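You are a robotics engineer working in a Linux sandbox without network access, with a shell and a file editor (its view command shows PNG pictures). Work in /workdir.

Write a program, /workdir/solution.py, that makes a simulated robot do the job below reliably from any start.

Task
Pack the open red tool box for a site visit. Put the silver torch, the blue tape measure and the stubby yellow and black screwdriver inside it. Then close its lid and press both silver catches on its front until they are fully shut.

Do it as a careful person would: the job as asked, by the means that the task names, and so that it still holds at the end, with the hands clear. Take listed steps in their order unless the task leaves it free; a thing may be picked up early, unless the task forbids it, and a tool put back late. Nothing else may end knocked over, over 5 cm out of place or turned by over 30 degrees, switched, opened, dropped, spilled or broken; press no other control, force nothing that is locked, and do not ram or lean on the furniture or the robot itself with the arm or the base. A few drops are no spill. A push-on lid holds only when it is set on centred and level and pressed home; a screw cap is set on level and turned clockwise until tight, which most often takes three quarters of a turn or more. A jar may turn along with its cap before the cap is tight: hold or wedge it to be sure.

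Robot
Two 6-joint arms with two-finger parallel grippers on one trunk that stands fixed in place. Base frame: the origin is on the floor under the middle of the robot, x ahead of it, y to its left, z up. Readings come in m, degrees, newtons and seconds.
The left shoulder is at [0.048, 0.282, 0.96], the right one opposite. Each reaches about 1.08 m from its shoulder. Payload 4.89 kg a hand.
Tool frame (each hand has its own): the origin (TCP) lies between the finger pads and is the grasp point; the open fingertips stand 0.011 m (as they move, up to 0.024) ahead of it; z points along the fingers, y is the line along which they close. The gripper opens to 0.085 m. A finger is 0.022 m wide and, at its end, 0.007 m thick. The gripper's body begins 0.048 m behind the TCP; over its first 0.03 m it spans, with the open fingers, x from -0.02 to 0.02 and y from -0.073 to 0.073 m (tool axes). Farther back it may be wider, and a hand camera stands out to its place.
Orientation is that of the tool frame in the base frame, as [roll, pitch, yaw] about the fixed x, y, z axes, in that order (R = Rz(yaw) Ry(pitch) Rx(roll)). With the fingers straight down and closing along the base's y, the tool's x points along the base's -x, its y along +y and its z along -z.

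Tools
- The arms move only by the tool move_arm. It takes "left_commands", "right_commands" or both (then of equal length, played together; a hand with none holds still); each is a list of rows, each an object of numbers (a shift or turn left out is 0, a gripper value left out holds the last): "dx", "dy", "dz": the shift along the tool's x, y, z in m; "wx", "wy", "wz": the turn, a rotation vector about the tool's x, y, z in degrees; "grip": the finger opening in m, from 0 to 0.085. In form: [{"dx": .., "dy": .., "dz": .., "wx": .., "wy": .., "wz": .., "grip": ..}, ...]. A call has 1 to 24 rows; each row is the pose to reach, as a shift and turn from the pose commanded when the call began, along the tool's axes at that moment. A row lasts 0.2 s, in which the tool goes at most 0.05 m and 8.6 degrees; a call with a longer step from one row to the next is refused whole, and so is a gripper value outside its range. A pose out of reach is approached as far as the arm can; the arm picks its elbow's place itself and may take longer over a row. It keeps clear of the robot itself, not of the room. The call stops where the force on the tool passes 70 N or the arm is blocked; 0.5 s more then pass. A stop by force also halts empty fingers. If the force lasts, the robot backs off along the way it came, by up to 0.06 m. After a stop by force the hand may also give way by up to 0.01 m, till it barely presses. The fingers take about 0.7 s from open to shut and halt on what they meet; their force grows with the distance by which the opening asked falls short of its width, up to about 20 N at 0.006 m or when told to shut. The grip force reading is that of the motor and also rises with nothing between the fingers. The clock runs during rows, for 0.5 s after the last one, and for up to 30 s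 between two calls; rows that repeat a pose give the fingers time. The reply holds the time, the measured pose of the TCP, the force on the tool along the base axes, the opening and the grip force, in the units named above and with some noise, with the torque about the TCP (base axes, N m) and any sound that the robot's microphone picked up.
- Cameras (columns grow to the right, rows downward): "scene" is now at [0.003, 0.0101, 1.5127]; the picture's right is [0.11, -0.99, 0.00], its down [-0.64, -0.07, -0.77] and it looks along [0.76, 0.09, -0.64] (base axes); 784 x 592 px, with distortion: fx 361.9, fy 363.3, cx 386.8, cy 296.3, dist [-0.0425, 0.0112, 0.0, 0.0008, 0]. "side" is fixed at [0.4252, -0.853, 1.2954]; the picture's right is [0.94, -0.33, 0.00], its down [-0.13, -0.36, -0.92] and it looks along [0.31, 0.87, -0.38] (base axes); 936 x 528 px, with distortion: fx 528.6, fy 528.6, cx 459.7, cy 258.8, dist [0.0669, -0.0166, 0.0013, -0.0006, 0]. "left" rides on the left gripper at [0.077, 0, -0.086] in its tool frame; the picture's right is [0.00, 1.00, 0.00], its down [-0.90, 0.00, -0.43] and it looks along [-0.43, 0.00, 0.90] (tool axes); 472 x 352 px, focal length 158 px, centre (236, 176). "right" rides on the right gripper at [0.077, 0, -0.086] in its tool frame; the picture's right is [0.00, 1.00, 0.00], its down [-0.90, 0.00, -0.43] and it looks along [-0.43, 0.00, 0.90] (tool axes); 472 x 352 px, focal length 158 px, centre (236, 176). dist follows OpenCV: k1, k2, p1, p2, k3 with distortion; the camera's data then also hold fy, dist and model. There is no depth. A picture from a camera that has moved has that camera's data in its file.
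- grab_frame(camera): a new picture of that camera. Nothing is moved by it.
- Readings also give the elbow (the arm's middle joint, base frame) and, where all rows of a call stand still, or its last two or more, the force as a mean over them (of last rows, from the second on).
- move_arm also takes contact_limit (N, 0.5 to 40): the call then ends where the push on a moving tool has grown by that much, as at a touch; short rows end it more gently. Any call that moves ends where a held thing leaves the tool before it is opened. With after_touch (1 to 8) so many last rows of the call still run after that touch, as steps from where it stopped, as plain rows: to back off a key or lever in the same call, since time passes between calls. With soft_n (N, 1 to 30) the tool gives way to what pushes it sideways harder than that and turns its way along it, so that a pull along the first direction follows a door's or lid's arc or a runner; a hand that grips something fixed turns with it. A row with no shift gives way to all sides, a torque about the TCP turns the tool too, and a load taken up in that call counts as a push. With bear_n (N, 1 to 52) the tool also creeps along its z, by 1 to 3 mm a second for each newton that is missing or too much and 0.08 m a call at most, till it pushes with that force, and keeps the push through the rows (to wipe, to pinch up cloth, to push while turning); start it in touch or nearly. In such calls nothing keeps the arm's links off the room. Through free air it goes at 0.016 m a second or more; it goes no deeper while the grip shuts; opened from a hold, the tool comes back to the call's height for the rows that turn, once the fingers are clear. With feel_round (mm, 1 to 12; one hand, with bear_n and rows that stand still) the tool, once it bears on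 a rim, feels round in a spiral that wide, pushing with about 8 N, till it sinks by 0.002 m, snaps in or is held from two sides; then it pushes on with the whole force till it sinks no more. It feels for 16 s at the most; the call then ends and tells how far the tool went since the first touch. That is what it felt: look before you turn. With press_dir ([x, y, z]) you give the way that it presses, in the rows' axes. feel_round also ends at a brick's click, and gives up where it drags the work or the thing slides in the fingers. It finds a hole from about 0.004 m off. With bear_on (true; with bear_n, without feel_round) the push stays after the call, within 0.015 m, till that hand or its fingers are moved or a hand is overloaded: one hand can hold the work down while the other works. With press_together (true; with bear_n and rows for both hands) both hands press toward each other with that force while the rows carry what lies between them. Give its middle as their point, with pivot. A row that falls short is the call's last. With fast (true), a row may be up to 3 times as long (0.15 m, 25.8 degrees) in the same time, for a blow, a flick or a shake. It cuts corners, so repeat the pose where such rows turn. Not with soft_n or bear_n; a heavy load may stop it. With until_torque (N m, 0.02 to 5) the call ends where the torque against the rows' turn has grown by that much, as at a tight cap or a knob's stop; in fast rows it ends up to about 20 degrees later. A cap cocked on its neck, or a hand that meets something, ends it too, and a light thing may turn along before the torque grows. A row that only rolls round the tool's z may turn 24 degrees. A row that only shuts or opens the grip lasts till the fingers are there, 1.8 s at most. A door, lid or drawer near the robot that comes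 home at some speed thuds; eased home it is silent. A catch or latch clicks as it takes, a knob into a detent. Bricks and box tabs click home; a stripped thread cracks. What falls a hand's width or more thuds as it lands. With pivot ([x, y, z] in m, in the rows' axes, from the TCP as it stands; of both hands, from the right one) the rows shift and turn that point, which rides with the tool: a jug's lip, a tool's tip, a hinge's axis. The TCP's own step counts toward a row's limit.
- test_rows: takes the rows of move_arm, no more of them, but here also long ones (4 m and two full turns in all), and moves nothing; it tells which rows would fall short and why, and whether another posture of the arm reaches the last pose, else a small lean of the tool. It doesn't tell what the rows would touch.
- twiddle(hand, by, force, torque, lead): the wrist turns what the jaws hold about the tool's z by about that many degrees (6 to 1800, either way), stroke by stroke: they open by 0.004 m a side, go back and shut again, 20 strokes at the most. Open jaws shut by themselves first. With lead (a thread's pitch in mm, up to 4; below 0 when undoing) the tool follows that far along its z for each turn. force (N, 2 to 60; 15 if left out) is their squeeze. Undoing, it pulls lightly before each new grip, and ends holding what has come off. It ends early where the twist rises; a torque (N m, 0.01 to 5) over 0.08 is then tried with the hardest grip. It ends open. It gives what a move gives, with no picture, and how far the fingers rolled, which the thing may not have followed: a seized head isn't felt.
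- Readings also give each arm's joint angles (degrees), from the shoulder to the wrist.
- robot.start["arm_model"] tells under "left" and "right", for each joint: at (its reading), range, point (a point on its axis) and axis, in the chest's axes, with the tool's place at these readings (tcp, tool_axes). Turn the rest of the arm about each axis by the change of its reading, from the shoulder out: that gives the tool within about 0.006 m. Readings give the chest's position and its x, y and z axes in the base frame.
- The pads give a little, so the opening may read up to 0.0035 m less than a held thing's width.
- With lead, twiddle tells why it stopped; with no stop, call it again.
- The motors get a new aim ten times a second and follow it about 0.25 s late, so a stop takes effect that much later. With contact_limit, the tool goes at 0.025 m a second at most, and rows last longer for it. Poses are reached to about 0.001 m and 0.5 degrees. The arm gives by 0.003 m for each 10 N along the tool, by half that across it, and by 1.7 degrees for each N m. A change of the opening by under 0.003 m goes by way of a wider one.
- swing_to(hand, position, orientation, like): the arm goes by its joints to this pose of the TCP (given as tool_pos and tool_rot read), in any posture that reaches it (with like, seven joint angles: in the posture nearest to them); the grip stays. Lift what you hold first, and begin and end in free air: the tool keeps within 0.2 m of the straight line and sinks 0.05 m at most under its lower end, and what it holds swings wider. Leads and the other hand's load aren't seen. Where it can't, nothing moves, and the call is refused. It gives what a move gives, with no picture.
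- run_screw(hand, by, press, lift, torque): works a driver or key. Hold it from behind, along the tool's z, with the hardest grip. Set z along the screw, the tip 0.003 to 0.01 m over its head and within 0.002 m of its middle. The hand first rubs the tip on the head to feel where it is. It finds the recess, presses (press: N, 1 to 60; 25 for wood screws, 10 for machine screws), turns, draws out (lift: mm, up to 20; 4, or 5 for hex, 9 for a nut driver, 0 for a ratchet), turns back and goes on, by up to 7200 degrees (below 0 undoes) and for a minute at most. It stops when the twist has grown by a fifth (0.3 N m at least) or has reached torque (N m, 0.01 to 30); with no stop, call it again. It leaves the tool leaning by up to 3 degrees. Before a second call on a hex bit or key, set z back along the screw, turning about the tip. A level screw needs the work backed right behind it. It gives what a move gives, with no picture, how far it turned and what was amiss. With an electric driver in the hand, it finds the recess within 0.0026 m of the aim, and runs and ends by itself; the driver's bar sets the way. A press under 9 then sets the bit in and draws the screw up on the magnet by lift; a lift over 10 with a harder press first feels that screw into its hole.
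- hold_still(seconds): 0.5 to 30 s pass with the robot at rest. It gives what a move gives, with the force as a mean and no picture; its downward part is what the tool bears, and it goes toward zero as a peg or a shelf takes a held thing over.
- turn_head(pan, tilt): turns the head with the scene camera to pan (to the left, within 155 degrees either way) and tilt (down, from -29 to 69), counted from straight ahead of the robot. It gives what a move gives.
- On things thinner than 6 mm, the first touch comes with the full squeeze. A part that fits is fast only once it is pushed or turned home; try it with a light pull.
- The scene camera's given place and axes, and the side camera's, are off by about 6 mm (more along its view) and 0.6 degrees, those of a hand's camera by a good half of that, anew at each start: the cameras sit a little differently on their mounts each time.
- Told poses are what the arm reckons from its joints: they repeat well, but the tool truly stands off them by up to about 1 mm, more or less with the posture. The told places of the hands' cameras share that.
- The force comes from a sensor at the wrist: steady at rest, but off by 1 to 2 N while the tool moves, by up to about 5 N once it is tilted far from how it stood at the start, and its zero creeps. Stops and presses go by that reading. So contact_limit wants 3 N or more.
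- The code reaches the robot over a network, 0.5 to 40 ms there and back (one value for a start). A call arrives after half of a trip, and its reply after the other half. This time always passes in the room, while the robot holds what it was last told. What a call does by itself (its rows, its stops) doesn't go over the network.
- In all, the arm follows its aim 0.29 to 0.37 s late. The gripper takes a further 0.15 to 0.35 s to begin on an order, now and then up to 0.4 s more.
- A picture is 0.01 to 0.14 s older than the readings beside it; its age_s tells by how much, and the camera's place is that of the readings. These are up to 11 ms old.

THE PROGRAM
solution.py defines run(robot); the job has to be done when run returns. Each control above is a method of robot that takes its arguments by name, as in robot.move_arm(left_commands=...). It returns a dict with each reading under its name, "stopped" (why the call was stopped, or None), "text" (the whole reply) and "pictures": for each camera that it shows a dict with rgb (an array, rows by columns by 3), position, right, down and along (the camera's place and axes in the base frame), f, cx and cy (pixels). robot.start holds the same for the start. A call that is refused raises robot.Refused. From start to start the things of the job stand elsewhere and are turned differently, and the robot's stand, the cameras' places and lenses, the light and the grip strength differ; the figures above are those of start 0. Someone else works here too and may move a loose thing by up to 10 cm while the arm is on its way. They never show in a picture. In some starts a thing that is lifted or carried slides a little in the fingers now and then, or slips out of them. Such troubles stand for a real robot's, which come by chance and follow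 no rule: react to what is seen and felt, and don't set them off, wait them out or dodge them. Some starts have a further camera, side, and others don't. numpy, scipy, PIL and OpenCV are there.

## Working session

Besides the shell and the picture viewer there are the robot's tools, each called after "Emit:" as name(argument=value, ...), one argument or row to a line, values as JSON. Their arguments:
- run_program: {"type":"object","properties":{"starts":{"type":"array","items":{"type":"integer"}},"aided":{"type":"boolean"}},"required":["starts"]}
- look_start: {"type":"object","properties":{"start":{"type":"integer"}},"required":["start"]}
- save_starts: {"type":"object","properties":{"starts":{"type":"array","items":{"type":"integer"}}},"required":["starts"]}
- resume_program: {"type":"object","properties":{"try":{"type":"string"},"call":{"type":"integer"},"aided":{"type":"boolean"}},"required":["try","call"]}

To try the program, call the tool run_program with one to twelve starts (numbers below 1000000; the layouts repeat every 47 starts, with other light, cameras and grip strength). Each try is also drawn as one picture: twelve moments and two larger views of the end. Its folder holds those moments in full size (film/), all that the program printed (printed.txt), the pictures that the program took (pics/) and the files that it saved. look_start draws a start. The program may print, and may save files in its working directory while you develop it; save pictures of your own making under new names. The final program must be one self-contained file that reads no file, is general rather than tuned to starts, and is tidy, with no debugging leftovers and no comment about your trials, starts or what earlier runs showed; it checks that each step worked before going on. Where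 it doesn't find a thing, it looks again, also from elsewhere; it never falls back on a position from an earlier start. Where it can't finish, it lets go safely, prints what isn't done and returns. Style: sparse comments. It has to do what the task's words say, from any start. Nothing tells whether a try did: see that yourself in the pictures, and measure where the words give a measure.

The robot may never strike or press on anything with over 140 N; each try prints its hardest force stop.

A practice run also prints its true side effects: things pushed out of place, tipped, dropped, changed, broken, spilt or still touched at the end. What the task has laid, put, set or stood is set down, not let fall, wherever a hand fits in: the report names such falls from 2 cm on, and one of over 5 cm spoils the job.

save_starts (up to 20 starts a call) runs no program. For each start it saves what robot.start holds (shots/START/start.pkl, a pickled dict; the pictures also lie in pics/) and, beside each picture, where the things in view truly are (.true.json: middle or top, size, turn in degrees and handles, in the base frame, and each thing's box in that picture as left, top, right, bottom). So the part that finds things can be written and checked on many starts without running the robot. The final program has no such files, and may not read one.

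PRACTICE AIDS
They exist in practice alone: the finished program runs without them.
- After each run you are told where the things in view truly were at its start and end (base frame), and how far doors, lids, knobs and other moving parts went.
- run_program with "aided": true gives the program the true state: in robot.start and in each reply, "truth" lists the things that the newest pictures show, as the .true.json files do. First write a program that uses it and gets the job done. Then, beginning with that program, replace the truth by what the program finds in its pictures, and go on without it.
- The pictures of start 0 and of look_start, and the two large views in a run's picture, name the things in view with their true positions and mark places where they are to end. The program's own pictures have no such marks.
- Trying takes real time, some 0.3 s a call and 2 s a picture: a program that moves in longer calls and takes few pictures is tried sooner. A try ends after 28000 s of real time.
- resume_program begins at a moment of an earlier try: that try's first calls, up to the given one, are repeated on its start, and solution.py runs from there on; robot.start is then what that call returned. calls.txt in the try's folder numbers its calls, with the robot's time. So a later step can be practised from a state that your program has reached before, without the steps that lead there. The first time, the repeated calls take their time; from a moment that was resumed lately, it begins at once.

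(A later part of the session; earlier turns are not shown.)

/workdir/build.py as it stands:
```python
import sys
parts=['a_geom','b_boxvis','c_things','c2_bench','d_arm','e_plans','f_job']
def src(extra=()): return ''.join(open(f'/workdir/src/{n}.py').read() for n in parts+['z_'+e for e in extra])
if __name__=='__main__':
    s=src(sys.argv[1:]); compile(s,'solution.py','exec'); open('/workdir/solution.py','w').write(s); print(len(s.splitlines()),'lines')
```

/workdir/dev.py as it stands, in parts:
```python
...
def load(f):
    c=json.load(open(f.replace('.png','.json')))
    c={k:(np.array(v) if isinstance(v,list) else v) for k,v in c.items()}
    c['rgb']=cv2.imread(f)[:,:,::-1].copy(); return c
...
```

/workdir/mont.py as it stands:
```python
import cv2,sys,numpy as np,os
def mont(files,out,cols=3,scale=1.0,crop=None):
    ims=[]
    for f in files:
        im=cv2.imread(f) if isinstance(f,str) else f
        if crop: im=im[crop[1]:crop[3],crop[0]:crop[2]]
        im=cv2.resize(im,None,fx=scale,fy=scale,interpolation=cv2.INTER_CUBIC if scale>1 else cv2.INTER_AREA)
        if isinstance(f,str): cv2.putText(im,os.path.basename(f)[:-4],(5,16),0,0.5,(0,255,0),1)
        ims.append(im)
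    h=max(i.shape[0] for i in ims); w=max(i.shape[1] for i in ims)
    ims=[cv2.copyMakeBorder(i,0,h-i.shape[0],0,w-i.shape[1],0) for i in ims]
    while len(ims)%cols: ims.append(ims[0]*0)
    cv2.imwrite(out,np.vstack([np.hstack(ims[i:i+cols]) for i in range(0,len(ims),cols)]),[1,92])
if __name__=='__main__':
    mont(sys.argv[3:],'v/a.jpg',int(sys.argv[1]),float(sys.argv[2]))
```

Emit:
resume_program(
  try="029_start3019",
  call=66,
  aided=true,
)

```text
start 3019: the program ran to its end; ended at 148 s after 3 calls; force stops 0; side effects: stubby screwdriver is still touched; picture: runs/030_start3019/film.png
truly, at the start (base frame, m): torch middle [0.831, -0.259, 0.732], turned -5.0 degrees; tool box middle [0.807, -0.003, 0.777], turned -9.0 degrees; tape measure middle [0.88, -0.45, 0.743], turned -92.0 degrees; stubby screwdriver middle [0.851, 0.398, 0.726], turned -132.0 degrees; tool box lid middle [0.83, 0.146, 0.942], turned to 105.0 degrees (shut 0.0, open 105.0); left tool box catch middle [0.667, -0.119, 0.812], turned to 70.0 degrees (shut 0.0, open 70.0); right tool box catch middle [0.904, -0.156, 0.812], turned to 70.0 degrees (shut 0.0, open 70.0)
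truly, at the end (base frame, m): torch middle [0.812, 0.006, 0.736], turned -11.0 degrees; tool box middle [0.807, -0.003, 0.777], turned -9.0 degrees; tape measure middle [0.948, 0.013, 0.747], turned -136.0 degrees; stubby screwdriver middle [0.838, 0.386, 0.811], turned -132.0 degrees; tool box lid middle [0.83, 0.146, 0.942], turned to 105.0 degrees (shut 0.0, open 105.0); left tool box catch middle [0.667, -0.119, 0.812], turned to 70.0 degrees (shut 0.0, open 70.0); right tool box catch middle [0.904, -0.156, 0.812], turned to 70.0 degrees (shut 0.0, open 70.0); hand brush middle [0.975, 0.359, 0.749], turned -87.0 degrees; milling spindle middle [1.2, 0.428, 0.783], turned -83.0 degrees; spindle collet middle [1.223, 0.239, 0.768], turned to 0.0 degrees (shut 0.0, open 360.0)
truly, parts that move: tool box lid turns from 0 (shut) to 105 (open) degrees: 105 at the start, 105 to 105 on the way, 105 at the end; left tool box catch turns from 0 (shut) to 70 (open) degrees: 70 at the start, 70 to 70 on the way, 70 at the end; right tool box catch turns from 0 (shut) to 70 (open) degrees: 70 at the start, 70 to 70 on the way, 70 at the end; vice handle turns from 0 (shut) to -360 (open) degrees: -0.7 at the start, -0.7 to -0.7 on the way, -0.7 at the end; sliding vice jaw slides from -78 (shut) to 32 (open) mm: 0 at the start, 0 to 0 on the way, 0 at the end; spindle collet turns from 0 (shut) to 360 (open) degrees: 0 at the start, 0 to 0 on the way, 0 at the end; emergency stop button slides from 0 (shut) to 8 (open) mm: 0 at the start, 0 to 0 on the way, 0 at the end; speed dial turns from 0 (shut) to 260 (open) degrees: 0 at the start, 0 to 0 on the way, 0 at the end
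clock: 147.8
left_tool_pos: [0.8516, 0.4019, 0.8229]
left_tool_rot: [178.9, -11.6, 47.0]
left_ft_force: [0.9, 0.9, -1.1]
left_moment: [-0.07, 0.11, 0.03]
left_finger_gap: 0.0355
left_grasp_force: 36.0
left_joint angles: [-6.4, 47.2, 0.0, 74.3, 131.1, 96.6, -140.0]
left_elbow: [0.371, 0.4478, 1.2481]
right_tool_pos: [0.5294, -0.448, 1.1738]
right_tool_rot: [179.9, 0.0, 159.6]
right_ft_force: [-0.7, -0.5, -0.3]
right_moment: [0.06, -0.11, 0.01]
right_finger_gap: 0.0483
right_grasp_force: 0.0
right_joint angles: [-20.0, -5.4, 0.0, 90.6, 85.3, 89.9, 0.3]
right_elbow: [0.025, -0.4, 1.3832]
left joints allow a turn about the tool's z of: [30.0, -310.0]
chest position: [-0.0, 0.0, 0.9601]
chest axes: [[1.0, 0.0, 0.0], [0.0, 1.0, 0.0], [0.0, 0.0, 1.0]]
head pan, tilt: [4.1, 37.8]
scene stubby screwdriver [0.838, 0.386, 0.811]
scene hand brush [0.975, 0.359, 0.749]
side stubby screwdriver [0.838, 0.386, 0.811]
side hand brush [0.975, 0.359, 0.749]
left stubby screwdriver [0.838, 0.386, 0.811]
left hand brush [0.975, 0.359, 0.749]
```

Emit:
resume_program(
  try="029_start3019",
  call=67,
  aided=true,
)

```text
start 3019: the program ran to its end; ended at 153 s after 3 calls; force stops 0; side effects: stubby screwdriver is still touched; picture: runs/031_start3019/film.png
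truly, at the start (base frame, m): torch middle [0.831, -0.259, 0.732], turned -5.0 degrees; tool box middle [0.807, -0.003, 0.777], turned -9.0 degrees; tape measure middle [0.88, -0.45, 0.743], turned -92.0 degrees; stubby screwdriver middle [0.851, 0.398, 0.726], turned -132.0 degrees; tool box lid middle [0.83, 0.146, 0.942], turned to 105.0 degrees (shut 0.0, open 105.0); left tool box catch middle [0.667, -0.119, 0.812], turned to 70.0 degrees (shut 0.0, open 70.0); right tool box catch middle [0.904, -0.156, 0.812], turned to 70.0 degrees (shut 0.0, open 70.0)
truly, at the end (base frame, m): torch middle [0.812, 0.006, 0.736], turned -11.0 degrees; tool box middle [0.807, -0.003, 0.777], turned -9.0 degrees; tape measure middle [0.948, 0.013, 0.747], turned -136.0 degrees; stubby screwdriver middle [0.894, -0.004, 1.026], turned 5.0 degrees; tool box lid middle [0.83, 0.146, 0.942], turned to 105.0 degrees (shut 0.0, open 105.0); left tool box catch middle [0.667, -0.119, 0.812], turned to 70.0 degrees (shut 0.0, open 70.0); right tool box catch middle [0.904, -0.156, 0.812], turned to 70.0 degrees (shut 0.0, open 70.0); vice handle middle [1.053, -0.015, 0.772], turned to -0.7 degrees (shut 0.0, open -360.0); sliding vice jaw middle [1.208, -0.009, 0.815], slid to 0.0 (shut -0.078, open 0.032); taped wooden board middle [1.267, 0.0, 1.134], turned -88.0 degrees; masking tape strip middle [1.244, 0.151, 1.144], turned -88.0 degrees
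truly, parts that move: tool box lid turns from 0 (shut) to 105 (open) degrees: 105 at the start, 105 to 105 on the way, 105 at the end; left tool box catch turns from 0 (shut) to 70 (open) degrees: 70 at the start, 70 to 70 on the way, 70 at the end; right tool box catch turns from 0 (shut) to 70 (open) degrees: 70 at the start, 70 to 70 on the way, 70 at the end; spindle collet turns from 0 (shut) to 360 (open) degrees: 0 at the start, 0 to 0 on the way, 0 at the end; vice handle turns from 0 (shut) to -360 (open) degrees: -0.7 at the start, -0.7 to -0.7 on the way, -0.7 at the end; sliding vice jaw slides from -78 (shut) to 32 (open) mm: 0 at the start, 0 to 0 on the way, 0 at the end
clock: 153.3
left_tool_pos: [0.8716, -0.0047, 1.0287]
left_tool_rot: [-175.2, 15.3, -177.6]
left_ft_force: [1.5, 0.1, -0.9]
left_moment: [0.01, 0.2, -0.02]
left_finger_gap: 0.0355
left_grasp_force: 36.0
left_joint angles: [19.5, 56.4, 0.0, 27.9, 100.3, 91.1, 21.1]
left_elbow: [0.391, 0.2948, 1.1951]
right_tool_pos: [0.5294, -0.4483, 1.1737]
right_tool_rot: [179.9, 0.0, 159.6]
right_ft_force: [-0.3, -0.4, -0.2]
right_moment: [0.05, -0.05, 0.0]
right_finger_gap: 0.0483
right_grasp_force: 0.0
right_joint angles: [-20.1, -5.4, 0.0, 90.7, 85.3, 89.9, 0.3]
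right_elbow: [0.025, -0.4, 1.3832]
left joints allow a turn about the tool's z of: [190.0, -150.0]
chest position: [-0.0, -0.0001, 0.9601]
chest axes: [[1.0, -0.0001, -0.0001], [0.0001, 1.0, 0.0001], [0.0001, -0.0001, 1.0]]
head pan, tilt: [4.1, 37.8]
scene stubby screwdriver [0.894, -0.004, 1.027]
scene hand brush [0.975, 0.359, 0.749]
side stubby screwdriver [0.894, -0.004, 1.026]
side hand brush [0.975, 0.359, 0.749]
left stubby screwdriver [0.894, -0.004, 1.026]
```

```bash
cd /workdir && python3 build.py && ls runs/030_start3019/pics runs/031_start3019/pics
```

```text
1501 lines
runs/030_start3019/pics:
085_scene.json
085_scene.png
086_side.json
086_side.png
087_left.json
087_left.png

runs/031_start3019/pics:
087_scene.json
087_scene.png
088_side.json
088_side.png
089_left.json
089_left.png
```

```bash
cd /workdir && cmp solution.py old/solution_clean_028.py && cmp solution.py runs/029_start3013/solution.py && echo same
```

```text
same
```

Emit:
run_program(
  starts=[34,35,36,37,38,39,40,41,42,43],
)

```text
start 34: the program ran to its end; ended at 274 s after 131 calls; force stops 0; side effects: none; picture: runs/032_start34/film.png
truly, at the start (base frame, m): torch middle [0.856, -0.39, 0.732], turned -118.0 degrees; tool box middle [0.786, 0.098, 0.777], turned -91.0 degrees; tape measure middle [0.714, -0.273, 0.743], turned 68.0 degrees; stubby screwdriver middle [0.896, 0.594, 0.726], turned -8.0 degrees; tool box lid middle [0.937, 0.095, 0.942], turned to 105.0 degrees (shut 0.0, open 105.0); left tool box catch middle [0.653, 0.221, 0.812], turned to 70.0 degrees (shut 0.0, open 70.0); right tool box catch middle [0.647, -0.019, 0.812], turned to 70.0 degrees (shut 0.0, open 70.0)
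truly, at the end (base frame, m): torch middle [0.803, 0.099, 0.736], turned 58.0 degrees; tool box middle [0.788, 0.098, 0.777], turned -91.0 degrees; tape measure middle [0.786, -0.028, 0.747], turned -129.0 degrees; stubby screwdriver middle [0.761, 0.223, 0.73], turned 130.0 degrees; tool box lid middle [0.794, 0.098, 0.859], turned to -0.0 degrees (shut 0.0, open 105.0); left tool box catch middle [0.679, 0.221, 0.843], turned to 0.0 degrees (shut 0.0, open 70.0); right tool box catch middle [0.674, -0.019, 0.843], turned to 0.0 degrees (shut 0.0, open 70.0)
truly, parts that move: tool box lid turns from 0 (shut) to 105 (open) degrees: 105 at the start, -0 to 105 on the way, -0 at the end; left tool box catch turns from 0 (shut) to 70 (open) degrees: 70 at the start, 0 to 70 on the way, 0 at the end; right tool box catch turns from 0 (shut) to 70 (open) degrees: 70 at the start, 0 to 70 on the way, 0 at the end; vice handle turns from 0 (shut) to -360 (open) degrees: -0.7 at the start, -0.7 to -0.7 on the way, -0.7 at the end; sliding vice jaw slides from -78 (shut) to 32 (open) mm: 0 at the start, 0 to 0 on the way, 0 at the end; emergency stop button slides from 0 (shut) to 8 (open) mm: 0 at the start, 0 to 0 on the way, 0 at the end; speed dial turns from 0 (shut) to 260 (open) degrees: 0 at the start, 0 to 0 on the way, 0 at the end; run switch turns from 0 (shut) to 70 (open) degrees: 0 at the start, 0 to 0 on the way, 0 at the end
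Done.

start 35: the program ran to its end; ended at 302 s after 147 calls; force stops 0; side effects: none; picture: runs/032_start35/film.png
truly, at the start (base frame, m): torch middle [0.789, -0.327, 0.732], turned -90.0 degrees; tool box middle [0.718, 0.1, 0.777], turned -103.0 degrees; tape measure middle [0.644, -0.235, 0.743], turned 65.0 degrees; stubby screwdriver middle [0.686, 0.43, 0.726], turned -99.0 degrees; tool box lid middle [0.865, 0.065, 0.942], turned to 105.0 degrees (shut 0.0, open 105.0); left tool box catch middle [0.613, 0.248, 0.812], turned to 70.0 degrees (shut 0.0, open 70.0); right tool box catch middle [0.558, 0.014, 0.812], turned to 70.0 degrees (shut 0.0, open 70.0)
truly, at the end (base frame, m): torch middle [0.727, 0.098, 0.734], turned -82.0 degrees; tool box middle [0.72, 0.099, 0.777], turned -104.0 degrees; tape measure middle [0.664, -0.013, 0.747], turned -150.0 degrees; stubby screwdriver middle [0.815, 0.213, 0.73], turned 39.0 degrees; tool box lid middle [0.726, 0.098, 0.859], turned to -0.0 degrees (shut 0.0, open 105.0); left tool box catch middle [0.641, 0.243, 0.843], turned to 0.0 degrees (shut 0.0, open 70.0); right tool box catch middle [0.584, 0.01, 0.843], turned to 0.0 degrees (shut 0.0, open 70.0)
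truly, parts that move: tool box lid turns from 0 (shut) to 105 (open) degrees: 105 at the start, -0 to 105 on the way, -0 at the end; left tool box catch turns from 0 (shut) to 70 (open) degrees: 70 at the start, 0 to 70 on the way, 0 at the end; right tool box catch turns from 0 (shut) to 70 (open) degrees: 70 at the start, -0 to 70 on the way, 0 at the end; vice handle turns from 0 (shut) to -360 (open) degrees: -0.7 at the start, -0.7 to -0.7 on the way, -0.7 at the end; sliding vice jaw slides from -78 (shut) to 32 (open) mm: 0 at the start, 0 to 0 on the way, 0 at the end; emergency stop button slides from 0 (shut) to 8 (open) mm: 0 at the start, 0 to 0 on the way, 0 at the end; speed dial turns from 0 (shut) to 260 (open) degrees: 0 at the start, 0 to 0 on the way, 0 at the end; spindle collet turns from 0 (shut) to 360 (open) degrees: 0 at the start, 0 to 0 on the way, 0 at the end
the torch slipped out of the fingers
Done.

start 36: the program ran to its end; ended at 277 s after 130 calls; force stops 0; side effects: none; picture: runs/032_start36/film.png
truly, at the start (base frame, m): torch middle [0.707, -0.25, 0.732], turned 71.0 degrees; tool box middle [0.686, 0.12, 0.777], turned -96.0 degrees; tape measure middle [0.655, -0.476, 0.743], turned 116.0 degrees; stubby screwdriver middle [0.588, 0.543, 0.726], turned -84.0 degrees; tool box lid middle [0.836, 0.103, 0.942], turned to 105.0 degrees (shut 0.0, open 105.0); left tool box catch middle [0.564, 0.254, 0.812], turned to 70.0 degrees (shut 0.0, open 70.0); right tool box catch middle [0.538, 0.015, 0.812], turned to 70.0 degrees (shut 0.0, open 70.0)
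truly, at the end (base frame, m): torch middle [0.702, 0.121, 0.736], turned -68.0 degrees; tool box middle [0.687, 0.12, 0.777], turned -96.0 degrees; tape measure middle [0.656, -0.007, 0.747], turned 53.0 degrees; stubby screwdriver middle [0.72, 0.239, 0.73], turned -72.0 degrees; tool box lid middle [0.693, 0.119, 0.859], turned to -0.0 degrees (shut 0.0, open 105.0); left tool box catch middle [0.589, 0.251, 0.843], turned to 0.0 degrees (shut 0.0, open 70.0); right tool box catch middle [0.563, 0.013, 0.843], turned to 0.0 degrees (shut 0.0, open 70.0)
truly, parts that move: tool box lid turns from 0 (shut) to 105 (open) degrees: 105 at the start, -0 to 105 on the way, -0 at the end; left tool box catch turns from 0 (shut) to 70 (open) degrees: 70 at the start, 0 to 70 on the way, 0 at the end; right tool box catch turns from 0 (shut) to 70 (open) degrees: 70 at the start, -0 to 70 on the way, 0 at the end; vice handle turns from 0 (shut) to -360 (open) degrees: -0.7 at the start, -0.7 to -0.7 on the way, -0.7 at the end; sliding vice jaw slides from -78 (shut) to 32 (open) mm: 0 at the start, 0 to 0 on the way, 0 at the end; emergency stop button slides from 0 (shut) to 8 (open) mm: 0 at the start, 0 to 0 on the way, 0 at the end; speed dial turns from 0 (shut) to 260 (open) degrees: 0 at the start, 0 to 0 on the way, 0 at the end; run switch turns from 0 (shut) to 70 (open) degrees: 0 at the start, 0 to 0 on the way, 0 at the end
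Done.

start 37: the program ran to its end; ended at 504 s after 256 calls; force stops 0; side effects: none; picture: runs/032_start37/film.png
truly, at the start (base frame, m): torch middle [0.73, -0.298, 0.732], turned 67.0 degrees; tool box middle [0.716, 0.058, 0.777], turned -6.0 degrees; tape measure middle [0.611, -0.381, 0.743], turned 149.0 degrees; stubby screwdriver middle [0.591, 0.258, 0.726], turned 136.0 degrees; tool box lid middle [0.731, 0.208, 0.942], turned to 105.0 degrees (shut 0.0, open 105.0); left tool box catch middle [0.584, -0.066, 0.812], turned to 70.0 degrees (shut 0.0, open 70.0); right tool box catch middle [0.823, -0.089, 0.812], turned to 70.0 degrees (shut 0.0, open 70.0)
truly, at the end (base frame, m): torch middle [0.708, 0.067, 0.736], turned -17.0 degrees; tool box middle [0.716, 0.058, 0.777], turned -6.0 degrees; tape measure middle [0.848, 0.037, 0.747], turned -51.0 degrees; stubby screwdriver middle [0.572, 0.04, 0.723], turned -135.0 degrees; tool box lid middle [0.717, 0.064, 0.859], turned to -0.0 degrees (shut 0.0, open 105.0); left tool box catch middle [0.586, -0.041, 0.843], turned to 0.0 degrees (shut 0.0, open 70.0); right tool box catch middle [0.825, -0.064, 0.843], turned to 0.0 degrees (shut 0.0, open 70.0); emergency stop button middle [0.721, 0.668, 0.837], slid to 0.0 (shut 0.0, open 0.008)
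truly, parts that move: tool box lid turns from 0 (shut) to 105 (open) degrees: 105 at the start, -0 to 105 on the way, -0 at the end; left tool box catch turns from 0 (shut) to 70 (open) degrees: 70 at the start, -0 to 70 on the way, 0 at the end; right tool box catch turns from 0 (shut) to 70 (open) degrees: 70 at the start, -0 to 70 on the way, 0 at the end; emergency stop button slides from 0 (shut) to 8 (open) mm: 0 at the start, 0 to 0 on the way, 0 at the end; vice handle turns from 0 (shut) to -360 (open) degrees: -0.7 at the start, -0.7 to -0.7 on the way, -0.7 at the end; sliding vice jaw slides from -78 (shut) to 32 (open) mm: 0 at the start, 0 to 0 on the way, 0 at the end; spindle collet turns from 0 (shut) to 360 (open) degrees: 0 at the start, 0 to 0 on the way, 0 at the end; speed dial turns from 0 (shut) to 260 (open) degrees: 0 at the start, 0 to 0 on the way, 0 at the end
the screwdriver slipped out of the fingers
the screwdriver slipped out of the fingers
the screwdriver slipped out of the fingers
the screwdriver slipped out of the fingers
Done.

start 38: the program ran to its end; ended at 313 s after 162 calls; force stops 0; side effects: none; picture: runs/032_start38/film.png
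truly, at the start (base frame, m): torch middle [0.831, -0.305, 0.732], turned -103.0 degrees; tool box middle [0.707, 0.125, 0.777], turned 103.0 degrees; tape measure middle [0.754, -0.441, 0.743], turned 77.0 degrees; stubby screwdriver middle [0.636, 0.402, 0.726], turned -11.0 degrees; tool box lid middle [0.56, 0.091, 0.942], turned to 105.0 degrees (shut 0.0, open 105.0); left tool box catch middle [0.867, 0.04, 0.812], turned to 70.0 degrees (shut 0.0, open 70.0); right tool box catch middle [0.811, 0.274, 0.812], turned to 70.0 degrees (shut 0.0, open 70.0)
truly, at the end (base frame, m): torch middle [0.678, 0.118, 0.735], turned -84.0 degrees; tool box middle [0.705, 0.126, 0.777], turned 104.0 degrees; tape measure middle [0.714, -0.016, 0.747], turned 67.0 degrees; stubby screwdriver middle [0.634, 0.247, 0.73], turned 134.0 degrees; tool box lid middle [0.7, 0.124, 0.859], turned to -0.0 degrees (shut 0.0, open 105.0); left tool box catch middle [0.842, 0.035, 0.843], turned to 0.0 degrees (shut 0.0, open 70.0); right tool box catch middle [0.785, 0.269, 0.843], turned to 0.0 degrees (shut 0.0, open 70.0)
truly, parts that move: tool box lid turns from 0 (shut) to 105 (open) degrees: 105 at the start, -0 to 105 on the way, -0 at the end; left tool box catch turns from 0 (shut) to 70 (open) degrees: 70 at the start, -0 to 70 on the way, 0 at the end; right tool box catch turns from 0 (shut) to 70 (open) degrees: 70 at the start, 0 to 70 on the way, 0 at the end; vice handle turns from 0 (shut) to -360 (open) degrees: -0.7 at the start, -0.7 to -0.7 on the way, -0.7 at the end; emergency stop button slides from 0 (shut) to 8 (open) mm: 0 at the start, 0 to 0 on the way, 0 at the end; speed dial turns from 0 (shut) to 260 (open) degrees: 0 at the start, 0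 to 0 on the way, 0 at the end; sliding vice jaw slides from -78 (shut) to 32 (open) mm: 0 at the start, 0 to 0 on the way, 0 at the end; spindle collet turns from 0 (shut) to 360 (open) degrees: 0 at the start, 0 to 0 on the way, 0 at the end
the fingers met something above the torch
the tape measure slipped out of the fingers
Done.

start 39: the program ran to its end; ended at 468 s after 231 calls; force stops 0; side effects: none; picture: runs/032_start39/film.png
truly, at the start (base frame, m): torch middle [0.672, -0.264, 0.732], turned -116.0 degrees; tool box middle [0.776, 0.009, 0.777], turned -175.0 degrees; tape measure middle [0.828, -0.362, 0.743], turned 119.0 degrees; stubby screwdriver middle [0.749, 0.518, 0.726], turned 125.0 degrees; tool box lid middle [0.789, -0.141, 0.942], turned to 105.0 degrees (shut 0.0, open 105.0); left tool box catch middle [0.884, 0.155, 0.812], turned to 70.0 degrees (shut 0.0, open 70.0); right tool box catch middle [0.645, 0.134, 0.812], turned to 70.0 degrees (shut 0.0, open 70.0)
truly, at the end (base frame, m): torch middle [0.781, 0.002, 0.73], turned 22.0 degrees; tool box middle [0.777, 0.008, 0.777], turned -175.0 degrees; tape measure middle [0.647, -0.044, 0.747], turned 52.0 degrees; stubby screwdriver middle [0.898, -0.002, 0.73], turned -162.0 degrees; tool box lid middle [0.777, 0.002, 0.859], turned to -0.0 degrees (shut 0.0, open 105.0); left tool box catch middle [0.887, 0.129, 0.843], turned to 0.0 degrees (shut 0.0, open 70.0); right tool box catch middle [0.648, 0.109, 0.843], turned to 0.0 degrees (shut 0.0, open 70.0)
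truly, parts that move: tool box lid turns from 0 (shut) to 105 (open) degrees: 105 at the start, -0 to 105 on the way, -0 at the end; left tool box catch turns from 0 (shut) to 70 (open) degrees: 70 at the start, 0 to 70 on the way, 0 at the end; right tool box catch turns from 0 (shut) to 70 (open) degrees: 70 at the start, -0 to 70 on the way, 0 at the end; vice handle turns from 0 (shut) to -360 (open) degrees: -0.7 at the start, -0.7 to -0.7 on the way, -0.7 at the end; spindle collet turns from 0 (shut) to 360 (open) degrees: 0 at the start, 0 to 0 on the way, 0 at the end; sliding vice jaw slides from -78 (shut) to 32 (open) mm: 0 at the start, 0 to 0 on the way, 0 at the end; emergency stop button slides from 0 (shut) to 8 (open) mm: 0 at the start, 0 to 0 on the way, 0 at the end; speed dial turns from 0 (shut) to 260 (open) degrees: 0 at the start, 0 to 0 on the way, 0 at the end
the torch slipped out of the fingers
the grip missed the screwdriver
Done.

start 40: the program ran to its end; ended at 269 s after 128 calls; force stops 0; side effects: none; picture: runs/032_start40/film.png
truly, at the start (base frame, m): torch middle [0.663, -0.317, 0.732], turned 164.0 degrees; tool box middle [0.753, 0.0, 0.777], turned -90.0 degrees; tape measure middle [0.645, -0.526, 0.743], turned 49.0 degrees; stubby screwdriver middle [0.623, 0.29, 0.726], turned -115.0 degrees; tool box lid middle [0.904, 0.0, 0.942], turned to 105.0 degrees (shut 0.0, open 105.0); left tool box catch middle [0.617, 0.12, 0.812], turned to 70.0 degrees (shut 0.0, open 70.0); right tool box catch middle [0.617, -0.12, 0.812], turned to 70.0 degrees (shut 0.0, open 70.0)
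truly, at the end (base frame, m): torch middle [0.761, 0.002, 0.736], turned -73.0 degrees; tool box middle [0.754, 0.0, 0.777], turned -90.0 degrees; tape measure middle [0.796, -0.136, 0.747], turned 134.0 degrees; stubby screwdriver middle [0.796, 0.133, 0.73], turned 54.0 degrees; tool box lid middle [0.76, 0.0, 0.859], turned to -0.0 degrees (shut 0.0, open 105.0); left tool box catch middle [0.643, 0.12, 0.843], turned to 0.0 degrees (shut 0.0, open 70.0); right tool box catch middle [0.642, -0.12, 0.843], turned to 0.0 degrees (shut 0.0, open 70.0); emergency stop button middle [0.721, 0.668, 0.837], slid to 0.0 (shut 0.0, open 0.008)
truly, parts that move: tool box lid turns from 0 (shut) to 105 (open) degrees: 105 at the start, -0 to 105 on the way, -0 at the end; left tool box catch turns from 0 (shut) to 70 (open) degrees: 70 at the start, -0 to 70 on the way, 0 at the end; right tool box catch turns from 0 (shut) to 70 (open) degrees: 70 at the start, 0 to 70 on the way, 0 at the end; emergency stop button slides from 0 (shut) to 8 (open) mm: 0 at the start, 0 to 0 on the way, 0 at the end; vice handle turns from 0 (shut) to -360 (open) degrees: -0.7 at the start, -0.7 to -0.7 on the way, -0.7 at the end; sliding vice jaw slides from -78 (shut) to 32 (open) mm: 0 at the start, 0 to 0 on the way, 0 at the end; speed dial turns from 0 (shut) to 260 (open) degrees: 0 at the start, 0 to 0 on the way, 0 at the end; spindle collet turns from 0 (shut) to 360 (open) degrees: 0 at the start, 0 to 0 on the way, 0 at the end
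Done.

start 41: the program ran to its end; ended at 276 s after 131 calls; force stops 0; side effects: none; picture: runs/032_start41/film.png
truly, at the start (base frame, m): torch middle [0.656, -0.312, 0.732], turned 93.0 degrees; tool box middle [0.803, 0.05, 0.777], turned -90.0 degrees; tape measure middle [0.805, -0.284, 0.743], turned 104.0 degrees; stubby screwdriver middle [0.713, 0.368, 0.726], turned -55.0 degrees; tool box lid middle [0.954, 0.05, 0.942], turned to 105.0 degrees (shut 0.0, open 105.0); left tool box catch middle [0.667, 0.17, 0.812], turned to 70.0 degrees (shut 0.0, open 70.0); right tool box catch middle [0.667, -0.07, 0.812], turned to 70.0 degrees (shut 0.0, open 70.0)
truly, at the end (base frame, m): torch middle [0.82, 0.05, 0.736], turned 113.0 degrees; tool box middle [0.803, 0.05, 0.777], turned -90.0 degrees; tape measure middle [0.796, -0.079, 0.747], turned -130.0 degrees; stubby screwdriver middle [0.856, 0.192, 0.73], turned 42.0 degrees; tool box lid middle [0.809, 0.05, 0.859], turned to -0.0 degrees (shut 0.0, open 105.0); left tool box catch middle [0.692, 0.17, 0.843], turned to 0.0 degrees (shut 0.0, open 70.0); right tool box catch middle [0.692, -0.07, 0.843], turned to 0.0 degrees (shut 0.0, open 70.0)
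truly, parts that move: tool box lid turns from 0 (shut) to 105 (open) degrees: 105 at the start, -0 to 105 on the way, -0 at the end; left tool box catch turns from 0 (shut) to 70 (open) degrees: 70 at the start, -0 to 70 on the way, 0 at the end; right tool box catch turns from 0 (shut) to 70 (open) degrees: 70 at the start, -0 to 70 on the way, 0 at the end; vice handle turns from 0 (shut) to -360 (open) degrees: -0.7 at the start, -0.7 to -0.7 on the way, -0.7 at the end; sliding vice jaw slides from -78 (shut) to 32 (open) mm: 0 at the start, 0 to 0 on the way, 0 at the end; emergency stop button slides from 0 (shut) to 8 (open) mm: 0 at the start, 0 to 0 on the way, 0 at the end; speed dial turns from 0 (shut) to 260 (open) degrees: 0 at the start, 0 to 0 on the way, 0 at the end; spindle collet turns from 0 (shut) to 360 (open) degrees: 0 at the start, 0 to 0 on the way, 0 at the end
Done.

start 42: the program ran to its end; ended at 283 s after 131 calls; force stops 0; side effects: none; picture: runs/032_start42/film.png
truly, at the start (base frame, m): torch middle [0.78, -0.245, 0.732], turned -41.0 degrees; tool box middle [0.717, 0.104, 0.777], turned -94.0 degrees; tape measure middle [0.677, -0.445, 0.743], turned -147.0 degrees; stubby screwdriver middle [0.698, 0.522, 0.726], turned -135.0 degrees; tool box lid middle [0.867, 0.092, 0.942], turned to 105.0 degrees (shut 0.0, open 105.0); left tool box catch middle [0.59, 0.233, 0.812], turned to 70.0 degrees (shut 0.0, open 70.0); right tool box catch middle [0.572, -0.006, 0.812], turned to 70.0 degrees (shut 0.0, open 70.0)
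truly, at the end (base frame, m): torch middle [0.727, 0.103, 0.736], turned -72.0 degrees; tool box middle [0.717, 0.104, 0.777], turned -94.0 degrees; tape measure middle [0.676, -0.035, 0.747], turned 35.0 degrees; stubby screwdriver middle [0.769, 0.237, 0.73], turned 42.0 degrees; tool box lid middle [0.723, 0.103, 0.859], turned to -0.0 degrees (shut 0.0, open 105.0); left tool box catch middle [0.616, 0.232, 0.843], turned to 0.0 degrees (shut 0.0, open 70.0); right tool box catch middle [0.597, -0.008, 0.843], turned to 0.0 degrees (shut 0.0, open 70.0)
truly, parts that move: tool box lid turns from 0 (shut) to 105 (open) degrees: 105 at the start, -0 to 105 on the way, -0 at the end; left tool box catch turns from 0 (shut) to 70 (open) degrees: 70 at the start, 0 to 70 on the way, 0 at the end; right tool box catch turns from 0 (shut) to 70 (open) degrees: 70 at the start, -0 to 70 on the way, 0 at the end; vice handle turns from 0 (shut) to -360 (open) degrees: -0.7 at the start, -0.7 to -0.7 on the way, -0.7 at the end; sliding vice jaw slides from -78 (shut) to 32 (open) mm: 0 at the start, 0 to 0 on the way, 0 at the end; emergency stop button slides from 0 (shut) to 8 (open) mm: 0 at the start, 0 to 0 on the way, 0 at the end; speed dial turns from 0 (shut) to 260 (open) degrees: 0 at the start, 0 to 0 on the way, 0 at the end; run switch turns from 0 (shut) to 70 (open) degrees: 0 at the start, 0 to 0 on the way, 0 at the end
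Done.

start 43: the program ran to its end; ended at 275 s after 131 calls; force stops 0; side effects: none; picture: runs/032_start43/film.png
truly, at the start (base frame, m): torch middle [0.768, -0.339, 0.732], turned -89.0 degrees; tool box middle [0.725, 0.023, 0.777], turned -86.0 degrees; tape measure middle [0.713, -0.485, 0.743], turned 44.0 degrees; stubby screwdriver middle [0.682, 0.3, 0.726], turned -23.0 degrees; tool box lid middle [0.876, 0.033, 0.942], turned to 105.0 degrees (shut 0.0, open 105.0); left tool box catch middle [0.581, 0.134, 0.812], turned to 70.0 degrees (shut 0.0, open 70.0); right tool box catch middle [0.597, -0.105, 0.812], turned to 70.0 degrees (shut 0.0, open 70.0)
truly, at the end (base frame, m): torch middle [0.738, 0.025, 0.736], turned 124.0 degrees; tool box middle [0.726, 0.024, 0.777], turned -86.0 degrees; tape measure middle [0.712, -0.111, 0.747], turned 57.0 degrees; stubby screwdriver middle [0.77, 0.149, 0.73], turned 55.0 degrees; tool box lid middle [0.732, 0.024, 0.859], turned to -0.0 degrees (shut 0.0, open 105.0); left tool box catch middle [0.607, 0.136, 0.843], turned to 0.0 degrees (shut 0.0, open 70.0); right tool box catch middle [0.622, -0.103, 0.843], turned to 0.0 degrees (shut 0.0, open 70.0)
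truly, parts that move: tool box lid turns from 0 (shut) to 105 (open) degrees: 105 at the start, -0 to 105 on the way, -0 at the end; left tool box catch turns from 0 (shut) to 70 (open) degrees: 70 at the start, 0 to 70 on the way, 0 at the end; right tool box catch turns from 0 (shut) to 70 (open) degrees: 70 at the start, -0 to 70 on the way, 0 at the end; vice handle turns from 0 (shut) to -360 (open) degrees: -0.7 at the start, -0.7 to -0.7 on the way, -0.7 at the end; sliding vice jaw slides from -78 (shut) to 32 (open) mm: 0 at the start, 0 to 0 on the way, 0 at the end; emergency stop button slides from 0 (shut) to 8 (open) mm: 0 at the start, 0 to 0 on the way, 0 at the end
Done.
```

```bash
cd /workdir && python3 - <<'E'
import numpy as np
D={34:((.788,.098,-91),(.803,.099),(.786,-.028),(.761,.223)),35:((.72,.099,-104),(.727,.098),(.664,-.013),(.815,.213)),
36:((.687,.12,-96),(.702,.121),(.656,-.007),(.72,.239)),37:((.716,.058,-6),(.708,.067),(.848,.037),(.572,.04)),
38:((.705,.126,104),(.678,.118),(.714,-.016),(.634,.247)),39:((.777,.008,-175),(.781,.002),(.647,-.044),(.898,-.002)),
40:((.754,0,-90),(.761,.002),(.796,-.136),(.796,.133)),41:((.803,.05,-90),(.82,.05),(.796,-.079),(.856,.192)),
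42:((.717,.104,-94),(.727,.103),(.676,-.035),(.769,.237)),43:((.726,.024,-86),(.738,.025),(.712,-.111),(.77,.149))}
for s,(b,*T) in D.items():
    print(s,[np.round((complex(*t)-complex(*b[:2]))*np.exp(-1j*np.radians(b[2])),3) for t in T])
E
ls runs/032_start37/pics | grep png | tr '\n' ' '; awk '{printf "%s:%s%s ",$1,$2,substr($4,1,1)}' runs/032_start37/calls.txt
```

```text
34 [np.complex128(-0.001+0.015j), np.complex128(0.126+0j), np.complex128(-0.125-0.029j)]
35 [np.complex128(-0.001+0.007j), np.complex128(0.122-0.027j), np.complex128(-0.134+0.065j)]
36 [np.complex128(-0.003+0.015j), np.complex128(0.13-0.018j), np.complex128(-0.122+0.02j)]
37 [np.complex128(-0.009+0.008j), np.complex128(0.133-0.007j), np.complex128(-0.141-0.033j)]
38 [np.complex128(-0.001+0.028j), np.complex128(-0.14+0.026j), np.complex128(0.135+0.04j)]
39 [np.complex128(-0.003+0.006j), np.complex128(0.134+0.04j), np.complex128(-0.12+0.021j)]
40 [np.complex128(-0.002+0.007j), np.complex128(0.136+0.042j), np.complex128(-0.133+0.042j)]
41 [np.complex128(0.017j), np.complex128(0.129-0.007j), np.complex128(-0.142+0.053j)]
42 [np.complex128(0.01j), np.complex128(0.142-0.031j), np.complex128(-0.136+0.043j)]
43 [np.complex128(-0+0.012j), np.complex128(0.134-0.023j), np.complex128(-0.122+0.053j)]
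000_left.png 000_right.png 000_scene.png 000_side.png 003_scene.png 004_left.png 005_right.png 008_right.png 010_right.png 012_right.png 013_scene.png 017_right.png 024_scene.png 025_right.png 032_right.png 036_right.png 038_right.png 040_right.png 041_scene.png 045_right.png 052_scene.png 053_right.png 060_right.png 064_left.png 066_left.png 068_left.png 069_scene.png 072_scene.png 073_left.png 074_right.png 078_left.png 088_left.png 091_left.png 093_left.png 094_scene.png 096_left.png 098_left.png 101_left.png 102_scene.png 105_scene.png 106_left.png 107_right.png 111_left.png 120_left.png 122_left.png 124_left.png 125_scene.png 127_left.png 129_left.png 131_left.png 132_scene.png 135_scene.png 136_left.png 137_right.png 141_left.png 150_left.png 152_left.png 154_left.png 155_scene.png 157_left.png 159_left.png 161_left.png 162_scene.png 164_scene.png 165_left.png 166_right.png 169_left.png 177_left.png 179_left.png 181_left.png 182_scene.png 184_scene.png 185_left.png 186_right.png 189_left.png 196_scene.png 197_left.png 202_left.png 208_right.png 210_right.png 212_right.png 213_scene.png 216_right.png 222_scene.png 223_right.png 228_right.png 233_left.png 235_left.png 237_left.png 238_scene.png 241_scene.png 242_left.png 251_scene.png 252_left.png 253_right.png 256_right.png 258_right.png 260_right.png 261_scene.png 264_scene.png 265_right.png 272_right.png 274_right.png 276_right.png 277_scene.png 281_scene.png 282_right.png 1:2.9m 2:4.9m 3:4.9g 4:5.0g 5:5.0g 6:11.5m 7:11.5g 8:12.7m 9:12.8g 10:14.0m 11:14.0g 12:14.1g 13:21.4m 14:24.0m 15:24.0g 16:28.1m 17:29.8m 18:31.4m 19:35.4m 20:35.4g 21:35.5g 22:41.9m 23:44.8m 24:46.4m 25:48.4m 26:48.4g 27:52.8m 28:54.6m 29:54.6g 30:55.8m 31:55.9g 32:57.1m 33:57.1g 34:57.2g 35:63.4m 36:65.1m 37:65.1g 38:69.3m 39:71.1m 40:72.7m 41:77.9m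 42:77.9g 43:78.0g 44:84.5m 45:87.3m 46:89.0m 47:91.0m 48:91.0g 49:96.5m 50:98.9m 51:99.0g 52:100.2m 53:100.2g 54:101.4m 55:101.5g 56:101.5g 57:109.7m 58:109.7g 59:109.8g 60:109.8g 61:116.1m 62:119.6m 63:119.6g 64:123.9m 65:126.3m 66:128.0m 67:130.7m 68:131.9m 69:134.7m 70:136.7m 71:136.8g 72:138.0m 73:138.0g 74:139.2m 75:139.3g 76:139.3g 77:144.2m 78:144.3g 79:145.5m 80:145.5g 81:146.7m 82:146.8g 83:146.8g 84:157.3m 85:157.3g 86:157.4g 87:157.4g 88:164.6m 89:167.6m 90:167.7g 91:171.8m 92:173.8m 93:175.4m 94:177.4m 95:178.6m 96:180.4m 97:182.6m 98:182.7g 99:183.9m 100:183.9g 101:185.1m 102:185.2g 103:185.2g 104:189.2m 105:189.3g 106:190.5m 107:190.5g 108:191.8m 109:191.8g 110:191.8g 111:203.5m 112:203.5g 113:203.6g 114:203.6g 115:212.5m 116:216.5m 117:216.6g 118:220.7m 119:222.3m 120:223.9m 121:226.3m 122:227.6m 123:230.4m 124:232.6m 125:232.6g 126:234.0m 127:234.0g 128:235.2m 129:235.3g 130:235.3g 131:239.5m 132:239.5g 133:240.7m 134:240.8g 135:242.0m 136:242.0g 137:242.1g 138:250.8m 139:250.8g 140:250.9g 141:250.9g 142:258.0m 143:262.0m 144:262.1g 145:266.2m 146:267.8m 147:269.4m 148:270.1m 149:271.9m 150:274.3m 151:274.4g 152:275.6m 153:275.6g 154:276.8m 155:276.9g 156:276.9g 157:290.5m 158:290.5g 159:290.6g 160:290.6g 161:298.9m 162:303.1m 163:303.1g 164:307.3m 165:309.3m 166:310.9m 167:316.3m 168:319.9m 169:319.9g 170:320.0g 171:323.9m 172:326.9m 173:328.5m 174:330.1m 175:330.2g 176:336.0m 177:337.0m 178:340.3m 179:342.1m 180:342.1g 181:343.3m 182:343.4g 183:344.6m 184:344.6g 185:344.6g 186:350.1m 187:353.3m 188:353.3g 189:357.4m 190:359.2m 191:360.9m 192:364.1m 193:364.1g 194:364.1g 195:370.6m 196:373.7m 197:375.3m 198:377.3m 199:377.4g 200:382.4m 201:386.7m 202:388.5m 203:388.6g 204:389.8m 205:389.8g 206:391.0m 207:391.1g 208:391.1g 209:396.8m 210:399.7m 211:399.8g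 212:399.8g 213:402.4m 214:404.0m 215:409.4m 216:413.3m 217:417.9m 218:420.1m 219:425.5m 220:425.5g 221:425.6g 222:425.6g 223:429.3m 224:431.1m 225:431.2g 226:432.4m 227:432.4g 228:433.6m 229:433.7g 230:433.7g 231:442.2m 232:446.8m 233:446.8g 234:446.9g 235:452.4m 236:455.6m 237:460.2m 238:462.0m 239:465.1m 240:467.1m 241:467.1g 242:468.4m 243:468.4g 244:469.6m 245:469.6g 246:469.7g 247:477.2m 248:482.7m 249:485.1m 250:485.1g 251:485.2g 252:490.7m 253:493.9m 254:498.1m 255:500.0m 256:503.6m 
```

View /workdir/runs/032_start37/film.png

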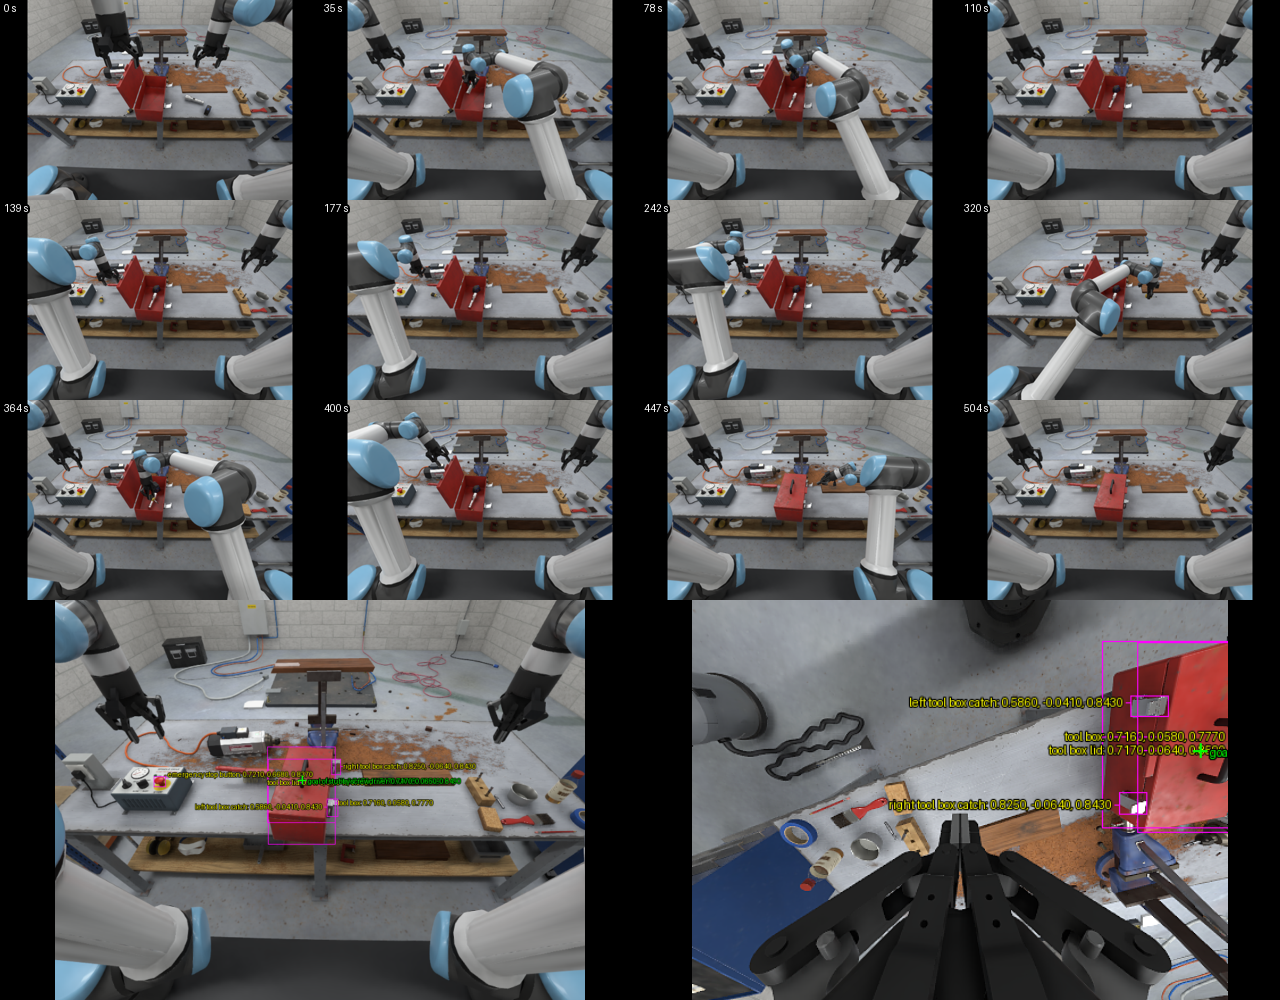

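```bash
cd /workdir && P=runs/032_start37/pics; python3 mont.py 3 1.0 $P/078_left.png $P/088_left.png $P/111_left.png $P/120_left.png $P/141_left.png $P/150_left.png $P/169_left.png $P/189_left.png $P/197_left.png $P/202_left.png $P/216_right.png $P/223_right.png; python3 -c "
import json
for n in ('078','111','141','169','189'):
    print(n,json.load(open('$P/'+n+'_left.json')))
"
```

```text
078 {'position': [0.5166, 0.3602, 0.8709], 'right': [0.6993, 0.7014, -0.1378], 'down': [0.546, -0.3998, 0.7362], 'along': [0.4613, -0.59, -0.6626], 'f': 157.6, 'cx': 236.0, 'cy': 176.0, 'age_s': 0.114}
111 {'position': [0.6315, 0.5007, 0.9011], 'right': [-0.2524, 0.9673, 0.0266], 'down': [0.8356, 0.2039, 0.5101], 'along': [0.488, 0.151, -0.8597], 'f': 157.6, 'cx': 236.0, 'cy': 176.0, 'age_s': 0.118}
141 {'position': [0.751, 0.4921, 0.9204], 'right': [0.936, -0.2529, 0.2447], 'down': [-0.3158, -0.9104, 0.267], 'along': [0.1552, -0.3273, -0.9321], 'f': 157.6, 'cx': 236.0, 'cy': 176.0, 'age_s': 0.103}
169 {'position': [0.8629, 0.4837, 0.9195], 'right': [-0.5443, -0.8386, 0.0195], 'down': [-0.8028, 0.5275, 0.278], 'along': [-0.2434, 0.1356, -0.9604], 'f': 157.6, 'cx': 236.0, 'cy': 176.0, 'age_s': 0.105}
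189 {'position': [0.8486, 0.4536, 0.9065], 'right': [-0.4041, -0.9147, -0.0006], 'down': [-0.8214, 0.3627, 0.4402], 'along': [-0.4025, 0.1783, -0.8978], 'f': 157.6, 'cx': 236.0, 'cy': 176.0, 'age_s': 0.096}
```

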